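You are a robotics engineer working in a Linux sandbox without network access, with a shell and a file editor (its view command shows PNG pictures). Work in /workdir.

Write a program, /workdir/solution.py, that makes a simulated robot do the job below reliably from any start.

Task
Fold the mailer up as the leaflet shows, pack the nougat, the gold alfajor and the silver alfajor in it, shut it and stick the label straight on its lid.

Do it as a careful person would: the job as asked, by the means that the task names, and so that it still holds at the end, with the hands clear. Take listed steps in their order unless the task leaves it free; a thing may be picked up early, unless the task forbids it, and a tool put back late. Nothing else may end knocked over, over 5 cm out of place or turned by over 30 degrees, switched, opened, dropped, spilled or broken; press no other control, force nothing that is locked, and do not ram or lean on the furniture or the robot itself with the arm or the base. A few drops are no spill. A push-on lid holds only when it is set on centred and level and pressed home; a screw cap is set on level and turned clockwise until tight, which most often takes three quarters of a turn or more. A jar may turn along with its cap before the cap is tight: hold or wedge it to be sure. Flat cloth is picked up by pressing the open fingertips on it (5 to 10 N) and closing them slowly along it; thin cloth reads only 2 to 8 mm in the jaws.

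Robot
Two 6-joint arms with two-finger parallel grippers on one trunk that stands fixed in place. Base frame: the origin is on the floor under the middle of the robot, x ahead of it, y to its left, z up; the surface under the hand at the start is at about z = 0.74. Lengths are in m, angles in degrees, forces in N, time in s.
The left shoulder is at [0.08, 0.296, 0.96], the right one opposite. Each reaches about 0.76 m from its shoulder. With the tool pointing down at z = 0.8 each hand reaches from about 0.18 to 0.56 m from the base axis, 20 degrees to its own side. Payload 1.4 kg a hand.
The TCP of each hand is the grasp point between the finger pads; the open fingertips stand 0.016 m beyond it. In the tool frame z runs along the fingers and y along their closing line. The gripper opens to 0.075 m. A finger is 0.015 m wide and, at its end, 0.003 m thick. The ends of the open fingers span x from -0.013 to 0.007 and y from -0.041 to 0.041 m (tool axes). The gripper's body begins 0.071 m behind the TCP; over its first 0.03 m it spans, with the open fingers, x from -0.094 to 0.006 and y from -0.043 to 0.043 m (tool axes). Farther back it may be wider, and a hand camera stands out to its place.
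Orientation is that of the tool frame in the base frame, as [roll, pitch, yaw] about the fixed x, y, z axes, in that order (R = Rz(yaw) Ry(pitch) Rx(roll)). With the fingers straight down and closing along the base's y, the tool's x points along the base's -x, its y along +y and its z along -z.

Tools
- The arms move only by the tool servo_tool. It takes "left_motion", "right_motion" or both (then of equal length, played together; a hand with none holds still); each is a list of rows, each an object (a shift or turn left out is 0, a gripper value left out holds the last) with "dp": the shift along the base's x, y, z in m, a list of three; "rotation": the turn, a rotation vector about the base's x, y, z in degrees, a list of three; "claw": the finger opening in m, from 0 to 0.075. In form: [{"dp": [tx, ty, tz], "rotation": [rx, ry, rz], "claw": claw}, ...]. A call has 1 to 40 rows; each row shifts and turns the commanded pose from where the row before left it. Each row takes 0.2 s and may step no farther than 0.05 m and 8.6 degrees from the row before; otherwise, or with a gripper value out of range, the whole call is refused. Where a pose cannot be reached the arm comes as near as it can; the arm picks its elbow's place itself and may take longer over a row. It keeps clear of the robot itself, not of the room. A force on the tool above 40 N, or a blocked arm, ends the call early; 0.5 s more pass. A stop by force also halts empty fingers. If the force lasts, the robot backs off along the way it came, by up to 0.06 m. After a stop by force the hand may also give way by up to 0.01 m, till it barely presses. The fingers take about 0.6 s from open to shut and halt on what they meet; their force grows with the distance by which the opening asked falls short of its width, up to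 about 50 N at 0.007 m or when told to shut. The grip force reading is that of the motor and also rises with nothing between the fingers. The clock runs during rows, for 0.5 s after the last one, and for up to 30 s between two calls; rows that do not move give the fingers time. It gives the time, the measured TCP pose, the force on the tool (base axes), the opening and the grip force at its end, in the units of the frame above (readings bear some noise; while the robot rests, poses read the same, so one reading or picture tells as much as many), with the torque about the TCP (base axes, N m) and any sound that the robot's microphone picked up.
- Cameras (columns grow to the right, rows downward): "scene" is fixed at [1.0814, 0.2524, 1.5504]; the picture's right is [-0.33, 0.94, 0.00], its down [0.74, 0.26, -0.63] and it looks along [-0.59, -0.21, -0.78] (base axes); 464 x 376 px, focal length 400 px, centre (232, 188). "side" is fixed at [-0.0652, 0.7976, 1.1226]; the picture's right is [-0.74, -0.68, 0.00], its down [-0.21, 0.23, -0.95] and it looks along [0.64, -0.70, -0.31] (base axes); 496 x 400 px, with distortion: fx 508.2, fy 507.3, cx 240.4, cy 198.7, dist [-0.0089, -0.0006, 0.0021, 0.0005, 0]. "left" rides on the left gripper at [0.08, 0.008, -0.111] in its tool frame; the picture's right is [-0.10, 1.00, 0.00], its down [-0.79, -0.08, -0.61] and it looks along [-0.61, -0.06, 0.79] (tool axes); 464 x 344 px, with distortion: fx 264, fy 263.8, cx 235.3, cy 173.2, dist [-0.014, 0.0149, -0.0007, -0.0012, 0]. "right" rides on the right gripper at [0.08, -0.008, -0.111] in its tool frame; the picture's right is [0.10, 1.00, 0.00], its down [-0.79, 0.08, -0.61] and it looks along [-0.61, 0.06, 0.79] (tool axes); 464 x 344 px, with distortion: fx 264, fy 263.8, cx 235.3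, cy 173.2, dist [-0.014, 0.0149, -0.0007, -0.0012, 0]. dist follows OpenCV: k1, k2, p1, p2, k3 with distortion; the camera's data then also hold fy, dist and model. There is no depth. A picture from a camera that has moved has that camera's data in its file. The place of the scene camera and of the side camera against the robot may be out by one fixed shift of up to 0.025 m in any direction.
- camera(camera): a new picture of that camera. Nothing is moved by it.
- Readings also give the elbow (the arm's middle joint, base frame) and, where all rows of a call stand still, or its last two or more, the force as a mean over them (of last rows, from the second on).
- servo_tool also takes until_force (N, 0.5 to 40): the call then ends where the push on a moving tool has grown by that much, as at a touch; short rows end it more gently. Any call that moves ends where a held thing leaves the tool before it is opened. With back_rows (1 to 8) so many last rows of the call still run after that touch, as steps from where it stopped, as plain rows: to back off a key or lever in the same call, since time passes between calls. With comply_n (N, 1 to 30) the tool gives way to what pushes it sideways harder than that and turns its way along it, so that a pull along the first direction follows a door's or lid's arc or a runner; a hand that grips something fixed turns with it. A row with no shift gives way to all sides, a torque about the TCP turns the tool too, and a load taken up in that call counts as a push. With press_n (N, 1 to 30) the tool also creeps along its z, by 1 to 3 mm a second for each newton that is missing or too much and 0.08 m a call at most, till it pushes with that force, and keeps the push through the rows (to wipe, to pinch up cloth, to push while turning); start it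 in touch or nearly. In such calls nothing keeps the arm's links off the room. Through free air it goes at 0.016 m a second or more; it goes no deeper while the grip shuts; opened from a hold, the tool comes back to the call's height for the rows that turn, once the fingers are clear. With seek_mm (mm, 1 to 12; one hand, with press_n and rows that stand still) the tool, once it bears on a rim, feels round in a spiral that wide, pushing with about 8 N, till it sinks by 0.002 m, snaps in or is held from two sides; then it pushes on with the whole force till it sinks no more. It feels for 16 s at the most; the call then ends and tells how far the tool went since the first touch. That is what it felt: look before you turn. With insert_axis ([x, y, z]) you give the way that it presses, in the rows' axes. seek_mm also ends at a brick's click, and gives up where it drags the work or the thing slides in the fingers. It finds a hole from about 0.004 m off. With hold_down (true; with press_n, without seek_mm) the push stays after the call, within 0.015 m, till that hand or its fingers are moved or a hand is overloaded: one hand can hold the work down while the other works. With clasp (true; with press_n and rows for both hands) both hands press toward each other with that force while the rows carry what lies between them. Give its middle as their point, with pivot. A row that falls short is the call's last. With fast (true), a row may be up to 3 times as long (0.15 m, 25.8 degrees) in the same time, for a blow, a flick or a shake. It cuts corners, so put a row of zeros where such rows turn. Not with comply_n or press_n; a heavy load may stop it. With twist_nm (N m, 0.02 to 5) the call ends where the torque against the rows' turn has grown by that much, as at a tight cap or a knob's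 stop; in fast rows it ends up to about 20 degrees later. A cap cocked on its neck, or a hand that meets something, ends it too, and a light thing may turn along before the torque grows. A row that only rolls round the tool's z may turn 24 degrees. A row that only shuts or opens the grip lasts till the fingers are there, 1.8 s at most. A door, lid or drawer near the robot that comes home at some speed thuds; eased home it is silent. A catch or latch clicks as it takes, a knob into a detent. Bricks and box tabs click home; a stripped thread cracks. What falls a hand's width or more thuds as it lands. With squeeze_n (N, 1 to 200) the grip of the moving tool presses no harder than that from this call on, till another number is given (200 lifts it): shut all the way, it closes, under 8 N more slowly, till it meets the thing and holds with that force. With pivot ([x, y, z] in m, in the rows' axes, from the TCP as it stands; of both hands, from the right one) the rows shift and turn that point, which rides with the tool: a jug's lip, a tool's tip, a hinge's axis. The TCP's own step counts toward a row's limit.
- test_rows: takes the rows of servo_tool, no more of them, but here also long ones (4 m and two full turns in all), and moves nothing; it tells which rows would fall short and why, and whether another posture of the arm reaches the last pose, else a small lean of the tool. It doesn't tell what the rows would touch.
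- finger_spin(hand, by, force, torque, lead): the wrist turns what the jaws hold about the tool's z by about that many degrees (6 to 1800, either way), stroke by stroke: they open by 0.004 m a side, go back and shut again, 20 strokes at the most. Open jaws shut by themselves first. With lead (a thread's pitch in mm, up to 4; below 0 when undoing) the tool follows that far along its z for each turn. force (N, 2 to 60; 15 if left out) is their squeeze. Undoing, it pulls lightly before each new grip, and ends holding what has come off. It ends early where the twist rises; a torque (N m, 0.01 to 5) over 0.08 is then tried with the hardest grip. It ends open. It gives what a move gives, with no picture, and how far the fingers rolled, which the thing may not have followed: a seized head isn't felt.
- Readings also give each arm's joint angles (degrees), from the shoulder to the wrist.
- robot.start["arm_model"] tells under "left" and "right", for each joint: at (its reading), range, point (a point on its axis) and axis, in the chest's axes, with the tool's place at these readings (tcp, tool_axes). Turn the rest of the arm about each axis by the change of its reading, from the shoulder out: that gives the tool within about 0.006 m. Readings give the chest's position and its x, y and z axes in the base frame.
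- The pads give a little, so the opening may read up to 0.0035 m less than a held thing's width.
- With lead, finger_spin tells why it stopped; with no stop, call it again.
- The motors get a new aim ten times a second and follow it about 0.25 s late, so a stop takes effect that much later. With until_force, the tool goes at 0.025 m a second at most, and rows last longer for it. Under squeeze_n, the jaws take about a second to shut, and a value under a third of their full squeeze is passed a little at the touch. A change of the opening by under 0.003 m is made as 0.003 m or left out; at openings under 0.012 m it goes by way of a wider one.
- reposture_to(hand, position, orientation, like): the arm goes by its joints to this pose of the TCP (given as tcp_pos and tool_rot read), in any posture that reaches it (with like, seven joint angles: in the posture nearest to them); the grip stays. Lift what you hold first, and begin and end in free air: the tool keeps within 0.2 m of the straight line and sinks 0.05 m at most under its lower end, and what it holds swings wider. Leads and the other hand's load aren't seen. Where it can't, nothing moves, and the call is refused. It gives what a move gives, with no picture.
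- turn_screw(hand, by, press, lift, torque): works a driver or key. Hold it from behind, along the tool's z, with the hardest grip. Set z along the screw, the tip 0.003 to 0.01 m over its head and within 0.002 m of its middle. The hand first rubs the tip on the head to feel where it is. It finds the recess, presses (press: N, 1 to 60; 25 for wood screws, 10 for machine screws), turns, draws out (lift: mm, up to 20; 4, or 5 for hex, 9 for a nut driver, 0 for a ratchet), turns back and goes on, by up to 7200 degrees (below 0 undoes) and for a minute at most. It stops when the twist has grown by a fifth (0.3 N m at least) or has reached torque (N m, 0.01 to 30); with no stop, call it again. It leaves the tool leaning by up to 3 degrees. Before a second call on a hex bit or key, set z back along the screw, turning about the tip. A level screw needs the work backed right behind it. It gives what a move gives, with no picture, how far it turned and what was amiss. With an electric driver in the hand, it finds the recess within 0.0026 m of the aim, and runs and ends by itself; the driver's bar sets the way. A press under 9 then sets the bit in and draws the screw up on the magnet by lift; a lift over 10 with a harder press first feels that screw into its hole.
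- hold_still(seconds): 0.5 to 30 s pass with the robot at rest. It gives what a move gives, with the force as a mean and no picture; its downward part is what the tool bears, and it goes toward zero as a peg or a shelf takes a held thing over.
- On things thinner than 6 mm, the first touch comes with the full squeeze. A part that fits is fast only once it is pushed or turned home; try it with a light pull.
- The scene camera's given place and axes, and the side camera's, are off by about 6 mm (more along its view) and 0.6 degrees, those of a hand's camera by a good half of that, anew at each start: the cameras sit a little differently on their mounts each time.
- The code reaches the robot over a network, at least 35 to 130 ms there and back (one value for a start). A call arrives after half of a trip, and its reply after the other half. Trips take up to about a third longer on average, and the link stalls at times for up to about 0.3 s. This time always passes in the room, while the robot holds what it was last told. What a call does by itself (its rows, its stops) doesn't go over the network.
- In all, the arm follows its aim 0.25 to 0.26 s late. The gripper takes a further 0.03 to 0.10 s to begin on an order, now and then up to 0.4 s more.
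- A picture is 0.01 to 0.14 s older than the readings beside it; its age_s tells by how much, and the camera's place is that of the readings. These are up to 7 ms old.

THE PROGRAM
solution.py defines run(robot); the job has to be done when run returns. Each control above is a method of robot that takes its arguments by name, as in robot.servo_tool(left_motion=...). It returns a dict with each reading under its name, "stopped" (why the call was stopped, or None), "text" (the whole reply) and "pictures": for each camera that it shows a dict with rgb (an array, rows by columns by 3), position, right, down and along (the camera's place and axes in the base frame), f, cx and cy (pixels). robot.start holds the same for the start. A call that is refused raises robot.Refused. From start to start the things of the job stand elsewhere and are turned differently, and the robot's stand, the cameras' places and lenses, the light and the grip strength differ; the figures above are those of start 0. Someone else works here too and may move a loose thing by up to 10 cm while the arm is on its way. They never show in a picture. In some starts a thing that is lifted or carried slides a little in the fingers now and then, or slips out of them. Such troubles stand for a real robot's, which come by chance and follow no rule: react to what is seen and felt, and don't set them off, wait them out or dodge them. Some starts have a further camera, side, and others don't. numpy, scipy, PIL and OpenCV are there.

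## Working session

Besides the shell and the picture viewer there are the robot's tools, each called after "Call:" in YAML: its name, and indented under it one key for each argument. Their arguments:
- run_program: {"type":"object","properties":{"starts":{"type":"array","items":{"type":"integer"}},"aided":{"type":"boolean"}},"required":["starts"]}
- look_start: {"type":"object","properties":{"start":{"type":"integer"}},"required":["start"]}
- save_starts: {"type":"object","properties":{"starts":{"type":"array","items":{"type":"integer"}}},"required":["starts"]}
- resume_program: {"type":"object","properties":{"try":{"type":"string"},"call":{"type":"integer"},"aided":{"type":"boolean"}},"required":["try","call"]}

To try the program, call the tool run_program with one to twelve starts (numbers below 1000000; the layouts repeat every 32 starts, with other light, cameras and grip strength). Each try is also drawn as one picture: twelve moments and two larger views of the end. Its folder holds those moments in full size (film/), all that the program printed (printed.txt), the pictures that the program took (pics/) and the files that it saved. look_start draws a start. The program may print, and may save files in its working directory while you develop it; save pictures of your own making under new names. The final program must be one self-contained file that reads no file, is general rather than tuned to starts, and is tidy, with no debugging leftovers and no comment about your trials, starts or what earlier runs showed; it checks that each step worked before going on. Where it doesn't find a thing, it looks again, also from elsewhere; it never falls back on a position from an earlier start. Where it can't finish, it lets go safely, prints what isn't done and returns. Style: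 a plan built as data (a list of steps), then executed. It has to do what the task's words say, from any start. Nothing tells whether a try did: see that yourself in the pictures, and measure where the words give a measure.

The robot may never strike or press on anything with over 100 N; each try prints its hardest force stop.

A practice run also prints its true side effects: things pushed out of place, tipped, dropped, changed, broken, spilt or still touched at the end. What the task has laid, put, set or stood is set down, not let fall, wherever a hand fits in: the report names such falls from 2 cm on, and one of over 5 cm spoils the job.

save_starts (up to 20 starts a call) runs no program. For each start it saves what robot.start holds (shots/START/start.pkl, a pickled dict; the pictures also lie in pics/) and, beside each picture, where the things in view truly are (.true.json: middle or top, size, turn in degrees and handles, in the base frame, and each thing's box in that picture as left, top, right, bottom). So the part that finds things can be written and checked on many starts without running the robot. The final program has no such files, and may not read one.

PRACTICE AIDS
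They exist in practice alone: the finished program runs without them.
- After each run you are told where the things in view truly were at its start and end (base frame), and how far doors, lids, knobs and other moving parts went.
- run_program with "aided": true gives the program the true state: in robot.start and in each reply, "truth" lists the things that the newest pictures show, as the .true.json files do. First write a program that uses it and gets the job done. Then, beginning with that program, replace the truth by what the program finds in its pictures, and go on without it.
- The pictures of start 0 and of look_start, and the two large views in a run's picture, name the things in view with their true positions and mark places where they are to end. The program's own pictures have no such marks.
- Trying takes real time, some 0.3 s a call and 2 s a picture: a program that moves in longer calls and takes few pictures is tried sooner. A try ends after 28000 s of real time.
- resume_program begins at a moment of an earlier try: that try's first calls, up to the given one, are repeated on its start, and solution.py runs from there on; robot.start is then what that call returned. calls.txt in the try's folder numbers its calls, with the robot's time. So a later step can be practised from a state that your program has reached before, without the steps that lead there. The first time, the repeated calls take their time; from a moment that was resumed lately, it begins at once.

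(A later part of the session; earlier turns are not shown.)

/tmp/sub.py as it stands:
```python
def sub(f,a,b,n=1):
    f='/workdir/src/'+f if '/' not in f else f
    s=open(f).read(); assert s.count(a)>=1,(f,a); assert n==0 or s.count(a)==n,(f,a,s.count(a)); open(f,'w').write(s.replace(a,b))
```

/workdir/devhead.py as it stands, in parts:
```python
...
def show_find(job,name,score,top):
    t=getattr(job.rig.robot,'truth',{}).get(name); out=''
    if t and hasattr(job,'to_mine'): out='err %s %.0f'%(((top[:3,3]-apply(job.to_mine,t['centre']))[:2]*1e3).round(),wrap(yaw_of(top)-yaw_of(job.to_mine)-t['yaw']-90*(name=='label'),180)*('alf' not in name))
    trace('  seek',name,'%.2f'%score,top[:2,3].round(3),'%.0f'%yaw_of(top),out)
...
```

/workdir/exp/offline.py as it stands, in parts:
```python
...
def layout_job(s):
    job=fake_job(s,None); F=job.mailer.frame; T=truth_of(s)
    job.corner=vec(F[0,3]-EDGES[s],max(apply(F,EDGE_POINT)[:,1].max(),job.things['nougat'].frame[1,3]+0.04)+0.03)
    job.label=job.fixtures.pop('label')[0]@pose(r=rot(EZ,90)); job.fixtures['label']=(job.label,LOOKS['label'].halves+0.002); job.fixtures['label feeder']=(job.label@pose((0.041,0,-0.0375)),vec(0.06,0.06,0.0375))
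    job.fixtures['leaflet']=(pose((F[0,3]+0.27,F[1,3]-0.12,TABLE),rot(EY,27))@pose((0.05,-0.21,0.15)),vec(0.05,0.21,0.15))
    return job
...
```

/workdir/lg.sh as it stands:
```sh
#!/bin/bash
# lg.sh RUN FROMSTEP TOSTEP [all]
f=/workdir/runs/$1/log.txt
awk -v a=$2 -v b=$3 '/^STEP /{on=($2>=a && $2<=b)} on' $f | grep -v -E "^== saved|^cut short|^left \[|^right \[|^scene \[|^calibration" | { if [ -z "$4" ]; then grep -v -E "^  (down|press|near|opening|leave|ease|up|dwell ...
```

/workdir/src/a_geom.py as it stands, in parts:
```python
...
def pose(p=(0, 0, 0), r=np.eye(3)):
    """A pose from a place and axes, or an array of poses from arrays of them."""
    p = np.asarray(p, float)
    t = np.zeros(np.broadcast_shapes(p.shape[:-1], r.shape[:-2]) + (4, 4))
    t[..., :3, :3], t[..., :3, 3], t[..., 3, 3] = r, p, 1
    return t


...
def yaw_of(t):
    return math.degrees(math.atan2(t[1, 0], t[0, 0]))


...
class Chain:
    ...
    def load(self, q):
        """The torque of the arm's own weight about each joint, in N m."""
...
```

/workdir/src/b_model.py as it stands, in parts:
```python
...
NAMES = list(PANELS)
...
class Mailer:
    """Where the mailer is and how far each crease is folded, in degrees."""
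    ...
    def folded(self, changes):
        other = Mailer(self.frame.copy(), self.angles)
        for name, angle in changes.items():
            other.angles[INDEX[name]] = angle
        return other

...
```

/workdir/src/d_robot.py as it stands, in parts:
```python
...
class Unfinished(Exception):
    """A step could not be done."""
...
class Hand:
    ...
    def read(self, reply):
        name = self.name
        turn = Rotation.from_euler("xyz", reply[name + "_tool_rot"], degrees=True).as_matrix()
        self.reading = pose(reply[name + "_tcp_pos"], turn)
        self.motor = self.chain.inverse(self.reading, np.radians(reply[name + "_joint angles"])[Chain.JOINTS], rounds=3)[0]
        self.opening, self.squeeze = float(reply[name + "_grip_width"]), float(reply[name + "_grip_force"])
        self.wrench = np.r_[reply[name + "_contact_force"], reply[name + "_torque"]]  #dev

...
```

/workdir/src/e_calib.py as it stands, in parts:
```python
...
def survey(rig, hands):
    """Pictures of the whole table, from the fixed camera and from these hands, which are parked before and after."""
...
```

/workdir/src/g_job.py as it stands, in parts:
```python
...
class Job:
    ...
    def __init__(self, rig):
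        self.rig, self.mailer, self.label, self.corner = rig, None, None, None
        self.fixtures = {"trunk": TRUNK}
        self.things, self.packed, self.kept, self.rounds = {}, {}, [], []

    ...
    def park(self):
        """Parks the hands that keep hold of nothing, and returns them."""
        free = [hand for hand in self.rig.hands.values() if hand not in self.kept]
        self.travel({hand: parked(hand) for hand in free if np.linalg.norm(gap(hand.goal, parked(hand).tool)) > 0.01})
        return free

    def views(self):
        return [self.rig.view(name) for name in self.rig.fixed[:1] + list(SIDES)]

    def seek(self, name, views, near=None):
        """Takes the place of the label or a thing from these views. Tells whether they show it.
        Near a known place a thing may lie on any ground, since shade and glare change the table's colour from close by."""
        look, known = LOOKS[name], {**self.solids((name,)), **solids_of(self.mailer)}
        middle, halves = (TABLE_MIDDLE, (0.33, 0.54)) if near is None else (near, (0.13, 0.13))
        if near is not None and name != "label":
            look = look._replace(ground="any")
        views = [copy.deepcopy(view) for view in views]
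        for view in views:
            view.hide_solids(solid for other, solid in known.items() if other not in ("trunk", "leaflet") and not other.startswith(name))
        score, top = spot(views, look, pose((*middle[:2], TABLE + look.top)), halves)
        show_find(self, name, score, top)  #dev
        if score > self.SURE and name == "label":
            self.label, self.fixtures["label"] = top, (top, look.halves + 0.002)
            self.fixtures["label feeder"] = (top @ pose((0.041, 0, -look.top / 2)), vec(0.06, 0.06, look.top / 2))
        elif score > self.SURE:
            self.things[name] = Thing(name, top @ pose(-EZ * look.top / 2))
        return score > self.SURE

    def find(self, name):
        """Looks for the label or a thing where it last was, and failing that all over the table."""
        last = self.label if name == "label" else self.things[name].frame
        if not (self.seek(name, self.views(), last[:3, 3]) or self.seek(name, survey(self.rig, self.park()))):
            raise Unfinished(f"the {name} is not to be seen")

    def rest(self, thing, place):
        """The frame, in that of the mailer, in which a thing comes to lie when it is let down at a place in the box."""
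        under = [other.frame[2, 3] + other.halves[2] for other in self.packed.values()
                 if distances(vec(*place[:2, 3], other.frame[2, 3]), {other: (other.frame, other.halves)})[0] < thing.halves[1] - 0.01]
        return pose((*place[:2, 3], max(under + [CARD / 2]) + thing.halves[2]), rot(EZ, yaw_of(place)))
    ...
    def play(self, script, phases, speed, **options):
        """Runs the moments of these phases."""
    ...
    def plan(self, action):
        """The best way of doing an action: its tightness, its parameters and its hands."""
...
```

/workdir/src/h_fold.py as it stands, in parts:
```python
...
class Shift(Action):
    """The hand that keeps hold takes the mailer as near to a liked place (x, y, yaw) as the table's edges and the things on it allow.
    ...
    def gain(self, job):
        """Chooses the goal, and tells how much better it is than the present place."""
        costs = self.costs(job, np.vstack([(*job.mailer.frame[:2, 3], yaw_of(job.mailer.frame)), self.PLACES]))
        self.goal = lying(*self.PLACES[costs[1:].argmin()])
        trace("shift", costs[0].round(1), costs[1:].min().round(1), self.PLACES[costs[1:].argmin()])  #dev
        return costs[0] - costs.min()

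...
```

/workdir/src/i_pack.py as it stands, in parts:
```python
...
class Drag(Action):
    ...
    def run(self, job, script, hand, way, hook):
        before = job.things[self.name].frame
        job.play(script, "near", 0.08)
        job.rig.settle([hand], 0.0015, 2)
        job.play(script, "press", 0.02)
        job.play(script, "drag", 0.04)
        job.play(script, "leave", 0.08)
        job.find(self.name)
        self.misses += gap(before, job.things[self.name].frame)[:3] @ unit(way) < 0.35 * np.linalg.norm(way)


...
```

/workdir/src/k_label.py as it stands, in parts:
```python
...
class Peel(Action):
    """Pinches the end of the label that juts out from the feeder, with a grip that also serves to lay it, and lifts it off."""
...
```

Call:
run_program:
  starts: [222,168,198,203,243,194]
  aided: true

```text
start 222: the program ran to its end; ended at 353 s after 176 calls; force stops 0; side effects: sb box on the floor; sb box lid is still touched; sb box right dust is still touched; picture: runs/077_start222/film.png
truly, at the start (base frame, m): mailer middle [0.463, -0.04, 0.741], turned -62.0 degrees; nougat middle [0.772, 0.15, 0.748], turned 73.0 degrees; mailer inside top [0.467, -0.038, 0.743], turned -62.0 degrees; gold alfajor middle [0.402, -0.321, 0.749], turned -95.0 degrees; silver alfajor middle [0.513, -0.478, 0.749], turned 34.0 degrees; label middle [0.563, -0.32, 0.815], turned -107.0 degrees; mailer left front ear middle [0.336, 0.01, 0.741], turned to -0.0 degrees (shut 90.0, open 0.0); mailer left wall top middle [0.388, 0.101, 0.741], turned to 0.0 degrees (shut 90.0, open 0.0); mailer left inner wall middle [0.37, 0.136, 0.741], turned to 0.0 degrees (shut 90.0, open 0.0); mailer left outer wall middle [0.407, 0.066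, 0.741], turned to -0.0 degrees (shut 90.0, open 0.0); mailer front wall middle [0.384, -0.082, 0.741], turned to -0.0 degrees (shut 90.0, open 0.0); mailer left back ear middle [0.493, 0.094, 0.741], turned to 0.0 degrees (shut 90.0, open 0.0); mailer right front ear middle [0.434, -0.174, 0.741], turned to -0.0 degrees (shut 90.0, open 0.0); mailer back wall middle [0.543, 0.003, 0.741], turned to -0.0 degrees (shut 90.0, open 0.0); mailer right outer wall middle [0.52, -0.146, 0.741], turned to -0.0 degrees (shut 90.0, open 0.0); mailer left lid wing middle [0.575, 0.132, 0.741], turned to 0.0 degrees (shut 90.0, open 0.0)
truly, at the end (base frame, m): mailer middle [0.207, 0.233, 0.063], turned -66.0 degrees; nougat middle [0.541, 0.219, 0.748], turned 96.0 degrees; mailer inside top [0.203, 0.231, 0.063], turned -66.0 degrees; gold alfajor middle [0.402, -0.321, 0.749], turned -95.0 degrees; silver alfajor middle [0.513, -0.478, 0.749], turned 34.0 degrees; label middle [0.563, -0.32, 0.815], turned -107.0 degrees; label feeder middle [0.602, -0.331, 0.777], turned -107.0 degrees
truly, parts that move: mailer left front ear turns from 90 (shut) to 0 (open) degrees: -0 at the start, -0 to -0 on the way, 0 at the end; mailer left wall top turns from 90 (shut) to 0 (open) degrees: 0 at the start, 0 to 0 on the way, 0 at the end; mailer left inner wall turns from 90 (shut) to 0 (open) degrees: 0 at the start, 0 to 0 on the way, 0 at the end; mailer left outer wall turns from 90 (shut) to 0 (open) degrees: -0 at the start, -0.4 to -0 on the way, -0.4 at the end; mailer front wall turns from 90 (shut) to 0 (open) degrees: -0 at the start, -0 to 0.1 on the way, 0.1 at the end; mailer left back ear turns from 90 (shut) to 0 (open) degrees: 0 at the start, 0 to 0.1 on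 the way, 0.1 at the end; mailer right front ear turns from 90 (shut) to 0 (open) degrees: -0 at the start, -0 to -0 on the way, 0 at the end; mailer back wall turns from 90 (shut) to 0 (open) degrees: -0 at the start, -1.8 to -0 on the way, -1.8 at the end
reached 6 sim 352 real 610 cpu 119

start 168: the program ran to its end; ended at 334 s after 162 calls; force stops 0; side effects: none; picture: runs/077_start168/film.png
truly, at the start (base frame, m): mailer middle [0.458, 0.077, 0.741], turned -70.0 degrees; nougat middle [0.787, 0.314, 0.748], turned -1.0 degrees; mailer inside top [0.462, 0.079, 0.743], turned -70.0 degrees; gold alfajor middle [0.354, -0.145, 0.749], turned -60.0 degrees; silver alfajor middle [0.351, -0.232, 0.749], turned 104.0 degrees; label middle [0.519, -0.279, 0.815], turned -121.0 degrees; mailer right front ear middle [0.41, -0.051, 0.741], turned to -0.0 degrees (shut 90.0, open 0.0); mailer right inner wall middle [0.527, -0.109, 0.741], turned to 0.0 degrees (shut 90.0, open 0.0); mailer right wall top middle [0.513, -0.073, 0.741], turned to 0.0 degrees (shut 90.0, open 0.0); mailer right outer wall middle [0.499, -0.035, 0.741], turned to -0.0 degrees (shut 90.0, open 0.0); label feeder middle [0.553, -0.3, 0.777], turned -121.0 degrees; mailer front wall middle [0.373, 0.046, 0.741], turned to -0.0 degrees (shut 90.0, open 0.0); mailer left inner wall middle [0.389, 0.264, 0.741], turned to 0.0 degrees (shut 90.0, open 0.0); mailer right back ear middle [0.577, 0.011, 0.741], turned to 0.0 degrees (shut 90.0, open 0.0); mailer left wall top middle [0.403, 0.227, 0.741], turned to 0.0 degrees (shut 90.0, open 0.0); mailer left front ear middle [0.338, 0.144, 0.741], turned to -0.0 degrees (shut 90.0, open 0.0)
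truly, at the end (base frame, m): mailer middle [0.366, 0.139, 0.742], turned -82.0 degrees; nougat middle [0.599, 0.316, 0.748], turned -1.0 degrees; mailer inside top [0.37, 0.139, 0.743], turned -82.0 degrees; gold alfajor middle [0.354, -0.145, 0.749], turned -60.0 degrees; silver alfajor middle [0.351, -0.232, 0.749], turned 104.0 degrees; label middle [0.519, -0.279, 0.815], turned -121.0 degrees; mailer left inner wall middle [0.34, 0.336, 0.742], turned to 0.0 degrees (shut 90.0, open 0.0); mailer left wall top middle [0.345, 0.297, 0.742], turned to 0.0 degrees (shut 90.0, open 0.0); mailer left front ear middle [0.264, 0.23, 0.742], turned to 0.0 degrees (shut 90.0, open 0.0); mailer left outer wall middle [0.351, 0.258, 0.742], turned to -0.0 degrees (shut 90.0, open 0.0); mailer left back ear middle [0.441, 0.253, 0.742], turned to 0.1 degrees (shut 90.0, open 0.0); mailer front wall middle [0.277, 0.127, 0.742], turned to 0.1 degrees (shut 90.0, open 0.0); label feeder middle [0.553, -0.3, 0.777], turned -121.0 degrees; mailer left lid wing middle [0.531, 0.26, 0.742], turned to 0.1 degrees (shut 90.0, open 0.0); mailer back wall middle [0.456, 0.15, 0.742], turned to -0.0 degrees (shut 90.0, open 0.0); steel spout middle [0.341, -0.675, 0.764], turned -90.0 degrees
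truly, parts that move: mailer right front ear turns from 90 (shut) to 0 (open) degrees: -0 at the start, -0 to -0 on the way, 0 at the end; mailer right inner wall turns from 90 (shut) to 0 (open) degrees: 0 at the start, 0 to 0 on the way, 0 at the end; mailer right wall top turns from 90 (shut) to 0 (open) degrees: 0 at the start, 0 to 0 on the way, 0 at the end; mailer right outer wall turns from 90 (shut) to 0 (open) degrees: -0 at the start, -0 to -0 on the way, 0 at the end; mailer front wall turns from 90 (shut) to 0 (open) degrees: -0 at the start, -0 to 0.1 on the way, 0.1 at the end; mailer left inner wall turns from 90 (shut) to 0 (open) degrees: 0 at the start, 0 to 0 on the way, 0 at the end; mailer right back ear turns from 90 (shut) to 0 (open) degrees: 0 at the start, 0 to 0 on the way, 0 at the end; mailer left wall top turns from 90 (shut) to 0 (open) degrees: 0 at the start, 0 to 0 on the way, 0 at the end
reached 6 sim 333 real 494 cpu 111

start 198: the program ran to its end; ended at 354 s after 162 calls; force stops 0; side effects: none; picture: runs/077_start198/film.png
truly, at the start (base frame, m): mailer middle [0.369, 0.189, 0.741], turned -77.0 degrees; nougat middle [0.741, 0.278, 0.748], turned 73.0 degrees; mailer inside top [0.373, 0.19, 0.743], turned -77.0 degrees; gold alfajor middle [0.33, -0.078, 0.749], turned 54.0 degrees; silver alfajor middle [0.432, -0.351, 0.749], turned -15.0 degrees; label middle [0.428, -0.19, 0.815], turned -73.0 degrees; label feeder middle [0.467, -0.178, 0.777], turned -73.0 degrees; mailer front wall middle [0.281, 0.169, 0.741], turned to -0.0 degrees (shut 90.0, open 0.0); mailer right front ear middle [0.306, 0.068, 0.741], turned to -0.0 degrees (shut 90.0, open 0.0); mailer right inner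 wall middle [0.414, -0.005, 0.741], turned to 0.0 degrees (shut 90.0, open 0.0); mailer left front ear middle [0.259, 0.271, 0.741], turned to -0.0 degrees (shut 90.0, open 0.0); mailer right wall top middle [0.405, 0.034, 0.741], turned to 0.0 degrees (shut 90.0, open 0.0); mailer right outer wall middle [0.396, 0.072, 0.741], turned to -0.0 degrees (shut 90.0, open 0.0); mailer left outer wall middle [0.342, 0.306, 0.741], turned to -0.0 degrees (shut 90.0, open 0.0); mailer back wall middle [0.457, 0.21, 0.741], turned to -0.0 degrees (shut 90.0, open 0.0); mailer right back ear middle [0.479, 0.108, 0.741], turned to 0.0 degrees (shut 90.0, open 0.0)
truly, at the end (base frame, m): mailer middle [0.263, 0.185, 0.742], turned -84.0 degrees; nougat middle [0.571, 0.262, 0.75], turned 96.0 degrees; mailer inside top [0.267, 0.185, 0.743], turned -84.0 degrees; gold alfajor middle [0.33, -0.078, 0.749], turned 54.0 degrees; silver alfajor middle [0.432, -0.351, 0.749], turned -15.0 degrees; label middle [0.428, -0.19, 0.815], turned -73.0 degrees; mailer left inner wall middle [0.243, 0.383, 0.742], turned to 0.0 degrees (shut 90.0, open 0.0); mailer left wall top middle [0.247, 0.344, 0.742], turned to 0.0 degrees (shut 90.0, open 0.0); mailer left outer wall middle [0.251, 0.304, 0.742], turned to 0.0 degrees (shut 90.0, open 0.0); mailer left back ear middle [0.341, 0.297, 0.742], turned to 0.0 degrees (shut 90.0, open 0.0); mailer left front ear middle [0.164, 0.279, 0.741], turned to 0.0 degrees (shut 90.0, open 0.0); mailer left lid wing middle [0.431, 0.302, 0.742], turned to 0.0 degrees (shut 90.0, open 0.0); mailer back wall middle [0.353, 0.194, 0.742], turned to -0.0 degrees (shut 90.0, open 0.0); mailer front wall middle [0.174, 0.175, 0.741], turned to 0.0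 degrees (shut 90.0, open 0.0); label feeder middle [0.467, -0.178, 0.777], turned -73.0 degrees; mailer lid middle [0.442, 0.203, 0.742], turned to -0.0 degrees (shut 90.0, open 0.0)
truly, parts that move: mailer front wall turns from 90 (shut) to 0 (open) degrees: -0 at the start, -0 to -0 on the way, 0 at the end; mailer right front ear turns from 90 (shut) to 0 (open) degrees: -0 at the start, -0 to -0 on the way, 0 at the end; mailer right inner wall turns from 90 (shut) to 0 (open) degrees: 0 at the start, 0 to 0 on the way, 0 at the end; mailer left front ear turns from 90 (shut) to 0 (open) degrees: -0 at the start, -0 to -0 on the way, 0 at the end; mailer right wall top turns from 90 (shut) to 0 (open) degrees: 0 at the start, 0 to 0 on the way, -0 at the end; mailer right outer wall turns from 90 (shut) to 0 (open) degrees: -0 at the start, -0 to -0 on the way, 0 at the end; mailer left outer wall turns from 90 (shut) to 0 (open) degrees: -0 at the start, -0 to -0 on the way, 0 at the end; mailer back wall turns from 90 (shut) to 0 (open) degrees: -0 at the start, -0 to -0 on the way, -0 at the end
reached 6 sim 353 real 561 cpu 155

start 203: the program ran to its end; ended at 303 s after 181 calls; force stops 0; side effects: none; picture: runs/077_start203/film.png
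truly, at the start (base frame, m): mailer middle [0.356, -0.028, 0.741], turned -77.0 degrees; nougat middle [0.56, 0.235, 0.748], turned 66.0 degrees; mailer inside top [0.36, -0.027, 0.743], turned -77.0 degrees; gold alfajor middle [0.24, -0.184, 0.749], turned -53.0 degrees; silver alfajor middle [0.288, -0.279, 0.749], turned 40.0 degrees; label middle [0.423, -0.317, 0.815], turned -81.0 degrees; mailer left front ear middle [0.246, 0.052, 0.741], turned to -0.0 degrees (shut 90.0, open 0.0); mailer left outer wall middle [0.329, 0.089, 0.741], turned to 0.0 degrees (shut 90.0, open 0.0); mailer front wall middle [0.269, -0.049, 0.741], turned to 0.0 degrees (shut 90.0, open 0.0); mailer left wall top middle [0.319, 0.127, 0.741], turned to 0.0 degrees (shut 90.0, open 0.0); mailer right front ear middle [0.294, -0.15, 0.741], turned to -0.0 degrees (shut 90.0, open 0.0); mailer right inner wall middle [0.403, -0.222, 0.741], turned to -0.0 degrees (shut 90.0, open 0.0); mailer right wall top middle [0.394, -0.184, 0.742], turned to -0.0 degrees (shut 90.0, open 0.0); mailer right outer wall middle [0.384, -0.145, 0.741], turned to 0.0 degrees (shut 90.0, open 0.0); label feeder middle [0.463, -0.311, 0.777], turned -81.0 degrees; mailer left inner wall middle [0.31, 0.165, 0.741], turned to 0.0 degrees (shut 90.0, open 0.0)
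truly, at the end (base frame, m): mailer middle [0.403, 0.081, 0.741], turned -94.0 degrees; nougat middle [0.56, 0.235, 0.748], turned 66.0 degrees; mailer inside top [0.407, 0.08, 0.743], turned -94.0 degrees; gold alfajor middle [0.244, -0.184, 0.749], turned -52.0 degrees; silver alfajor middle [0.288, -0.279, 0.749], turned 40.0 degrees; label middle [0.423, -0.317, 0.815], turned -81.0 degrees; mailer left inner wall middle [0.418, 0.279, 0.742], turned to 0.0 degrees (shut 90.0, open 0.0); mailer left front ear middle [0.322, 0.191, 0.742], turned to 0.0 degrees (shut 90.0, open 0.0); mailer left wall top middle [0.415, 0.24, 0.742], turned to 0.0 degrees (shut 90.0, open 0.0); label feeder middle [0.463, -0.311, 0.777], turned -81.0 degrees; mailer left outer wall middle [0.412, 0.2, 0.742], turned to 0.0 degrees (shut 90.0, open 0.0); mailer front wall middle [0.313, 0.087, 0.742], turned to 0.1 degrees (shut 90.0, open 0.0); mailer left back ear middle [0.499, 0.178, 0.742], turned to 0.0 degrees (shut 90.0, open 0.0); mailer right inner wall middle [0.389, -0.118, 0.742], turned to 0.0 degrees (shut 90.0, open 0.0); mailer right wall top middle [0.392, -0.079, 0.742], turned to -0.0 degrees (shut 90.0, open 0.0); mailer back wall middle [0.494, 0.074, 0.742], turned to 0.0 degrees (shut 90.0, open 0.0)
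truly, parts that move: mailer left front ear turns from 90 (shut) to 0 (open) degrees: -0 at the start, -0 to -0 on the way, 0 at the end; mailer left outer wall turns from 90 (shut) to 0 (open) degrees: 0 at the start, 0 to 0 on the way, 0 at the end; mailer front wall turns from 90 (shut) to 0 (open) degrees: 0 at the start, 0 to 0.1 on the way, 0.1 at the end; mailer left wall top turns from 90 (shut) to 0 (open) degrees: 0 at the start, 0 to 0 on the way, 0 at the end; mailer right front ear turns from 90 (shut) to 0 (open) degrees: -0 at the start, -0 to -0 on the way, 0 at the end; mailer right inner wall turns from 90 (shut) to 0 (open) degrees: -0 at the start, -0 to -0 on the way, 0 at the end; mailer right wall top turns from 90 (shut) to 0 (open) degrees: -0 at the start, -0 to -0 on the way, -0 at the end; mailer right outer wall turns from 90 (shut) to 0 (open) degrees: 0 at the start, 0 to 0 on the way, 0 at the end
reached 6 sim 302 real 494 cpu 83

start 243: the program ran to its end; ended at 239 s after 127 calls; force stops 0; side effects: none; picture: runs/077_start243/film.png
truly, at the start (base frame, m): mailer middle [0.289, 0.106, 0.741], turned -79.0 degrees; nougat middle [0.718, 0.239, 0.748], turned 51.0 degrees; mailer inside top [0.293, 0.107, 0.743], turned -79.0 degrees; gold alfajor middle [0.238, -0.167, 0.749], turned 155.0 degrees; silver alfajor middle [0.351, -0.365, 0.749], turned 113.0 degrees; label middle [0.414, -0.235, 0.815], turned -89.0 degrees; mailer right inner wall middle [0.328, -0.089, 0.741], turned to 0.0 degrees (shut 90.0, open 0.0); mailer right wall top middle [0.32, -0.051, 0.741], turned to 0.0 degrees (shut 90.0, open 0.0); mailer right outer wall middle [0.312, -0.012, 0.741], turned to -0.0 degrees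 (shut 90.0, open 0.0); mailer right front ear middle [0.222, -0.013, 0.741], turned to -0.0 degrees (shut 90.0, open 0.0); label feeder middle [0.455, -0.235, 0.777], turned -89.0 degrees; mailer front wall middle [0.2, 0.088, 0.741], turned to -0.0 degrees (shut 90.0, open 0.0); mailer back wall middle [0.378, 0.124, 0.741], turned to -0.0 degrees (shut 90.0, open 0.0); mailer right back ear middle [0.396, 0.021, 0.741], turned to 0.0 degrees (shut 90.0, open 0.0); mailer left front ear middle [0.181, 0.191, 0.741], turned to -0.0 degrees (shut 90.0, open 0.0); mailer left outer wall middle [0.266, 0.224, 0.741], turned to -0.0 degrees (shut 90.0, open 0.0)
truly, at the end (base frame, m): mailer middle [0.378, 0.155, 0.741], turned -91.0 degrees; nougat middle [0.718, 0.239, 0.748], turned 51.0 degrees; mailer inside top [0.382, 0.155, 0.743], turned -91.0 degrees; gold alfajor middle [0.241, -0.17, 0.749], turned 155.0 degrees; silver alfajor middle [0.351, -0.365, 0.749], turned 113.0 degrees; label middle [0.414, -0.235, 0.815], turned -89.0 degrees; mailer left front ear middle [0.291, 0.261, 0.742], turned to 0.0 degrees (shut 90.0, open 0.0); mailer left inner wall middle [0.382, 0.354, 0.742], turned to 0.0 degrees (shut 90.0, open 0.0); mailer left wall top middle [0.381, 0.315, 0.741], turned to 0.0 degrees (shut 90.0, open 0.0); mailer left outer wall middle [0.38, 0.275, 0.741], turned to -0.0 degrees (shut 90.0, open 0.0); label feeder middle [0.455, -0.235, 0.777], turned -89.0 degrees; mailer front wall middle [0.287, 0.157, 0.742], turned to 0.1 degrees (shut 90.0, open 0.0); mailer left back ear middle [0.469, 0.257, 0.742], turned to 0.1 degrees (shut 90.0, open 0.0); soda charger middle [0.35, -0.655, 0.78], turned -90.0 degrees; mailer back wall middle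 [0.468, 0.153, 0.741], turned to -0.0 degrees (shut 90.0, open 0.0); steel spout middle [0.241, -0.675, 0.764], turned -90.0 degrees
truly, parts that move: mailer right inner wall turns from 90 (shut) to 0 (open) degrees: 0 at the start, 0 to 0 on the way, 0 at the end; mailer right wall top turns from 90 (shut) to 0 (open) degrees: 0 at the start, 0 to 0 on the way, 0 at the end; mailer right outer wall turns from 90 (shut) to 0 (open) degrees: -0 at the start, -0 to -0 on the way, 0 at the end; mailer right front ear turns from 90 (shut) to 0 (open) degrees: -0 at the start, -0 to -0 on the way, 0 at the end; mailer front wall turns from 90 (shut) to 0 (open) degrees: -0 at the start, -0 to 0.1 on the way, 0.1 at the end; mailer back wall turns from 90 (shut) to 0 (open) degrees: -0 at the start, -0 to -0 on the way, -0 at the end; mailer right back ear turns from 90 (shut) to 0 (open) degrees: 0 at the start, 0 to 0.2 on the way, 0.2 at the end; mailer left front ear turns from 90 (shut) to 0 (open) degrees: -0 at the start, -0 to -0 on the way, 0 at the end
reached 6 sim 238 real 407 cpu 80

start 194: the program ran to its end; ended at 268 s after 164 calls; force stops 0; side effects: none; picture: runs/077_start194/film.png
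truly, at the start (base frame, m): mailer middle [0.444, 0.123, 0.741], turned -97.0 degrees; nougat middle [0.713, 0.381, 0.748], turned 111.0 degrees; mailer inside top [0.448, 0.123, 0.743], turned -97.0 degrees; gold alfajor middle [0.454, -0.314, 0.749], turned -180.0 degrees; silver alfajor middle [0.643, -0.093, 0.749], turned -123.0 degrees; label middle [0.478, -0.16, 0.815], turned -104.0 degrees; mailer left front ear middle [0.368, 0.237, 0.741], turned to -0.0 degrees (shut 90.0, open 0.0); mailer left outer wall middle [0.459, 0.242, 0.741], turned to -0.0 degrees (shut 90.0, open 0.0); mailer left wall top middle [0.464, 0.282, 0.741], turned to 0.0 degrees (shut 90.0, open 0.0); mailer front wall middle [0.355, 0.134, 0.741], turned to -0.0 degrees (shut 90.0, open 0.0); mailer left inner wall middle [0.469, 0.321, 0.741], turned to 0.0 degrees (shut 90.0, open 0.0); mailer left back ear middle [0.545, 0.216, 0.741], turned to 0.0 degrees (shut 90.0, open 0.0); mailer right inner wall middle [0.42, -0.074, 0.741], turned to 0.0 degrees (shut 90.0, open 0.0); mailer right wall top middle [0.425, -0.035, 0.741], turned to 0.0 degrees (shut 90.0, open 0.0); mailer right front ear middle [0.343, 0.031, 0.741], turned to -0.0 degrees (shut 90.0, open 0.0); mailer back wall middle [0.534, 0.112, 0.741], turned to -0.0 degrees (shut 90.0, open 0.0)
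truly, at the end (base frame, m): mailer middle [0.407, 0.18, 0.742], turned -95.0 degrees; nougat middle [0.713, 0.381, 0.748], turned 111.0 degrees; mailer inside top [0.411, 0.18, 0.743], turned -95.0 degrees; gold alfajor middle [0.454, -0.314, 0.749], turned -180.0 degrees; silver alfajor middle [0.504, -0.024, 0.749], turned -122.0 degrees; label middle [0.478, -0.16, 0.815], turned -104.0 degrees; mailer left front ear middle [0.326, 0.291, 0.742], turned to 0.0 degrees (shut 90.0, open 0.0); mailer left wall top middle [0.42, 0.34, 0.741], turned to 0.0 degrees (shut 90.0, open 0.0); mailer left inner wall middle [0.423, 0.379, 0.742], turned to 0.0 degrees (shut 90.0, open 0.0); mailer left outer wall middle [0.416, 0.3, 0.741], turned to -0.0 degrees (shut 90.0, open 0.0); mailer front wall middle [0.317, 0.188, 0.742], turned to 0.0 degrees (shut 90.0, open 0.0); mailer left back ear middle [0.504, 0.277, 0.742], turned to 0.0 degrees (shut 90.0, open 0.0); steel spout middle [0.391, -0.625, 0.764], turned -90.0 degrees; label feeder middle [0.517, -0.17, 0.777], turned -104.0 degrees; mailer right front ear middle [0.31, 0.084, 0.742], turned to 0.0 degrees (shut 90.0, open 0.0); soda charger middle [0.5, -0.605, 0.78], turned -90.0 degrees
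truly, parts that move: mailer left front ear turns from 90 (shut) to 0 (open) degrees: -0 at the start, -0 to -0 on the way, 0 at the end; mailer left outer wall turns from 90 (shut) to 0 (open) degrees: -0 at the start, -0 to -0 on the way, -0 at the end; mailer left wall top turns from 90 (shut) to 0 (open) degrees: 0 at the start, 0 to 0 on the way, 0 at the end; mailer front wall turns from 90 (shut) to 0 (open) degrees: -0 at the start, -0 to -0 on the way, 0 at the end; mailer left inner wall turns from 90 (shut) to 0 (open) degrees: 0 at the start, 0 to 0 on the way, 0 at the end; mailer left back ear turns from 90 (shut) to 0 (open) degrees: 0 at the start, 0 to 0 on the way, 0 at the end; mailer right inner wall turns from 90 (shut) to 0 (open) degrees: 0 at the start, 0 to 0 on the way, 0 at the end; mailer right wall top turns from 90 (shut) to 0 (open) degrees: 0 at the start, 0 to 0 on the way, 0 at the end
reached 6 sim 268 real 448 cpu 78
```

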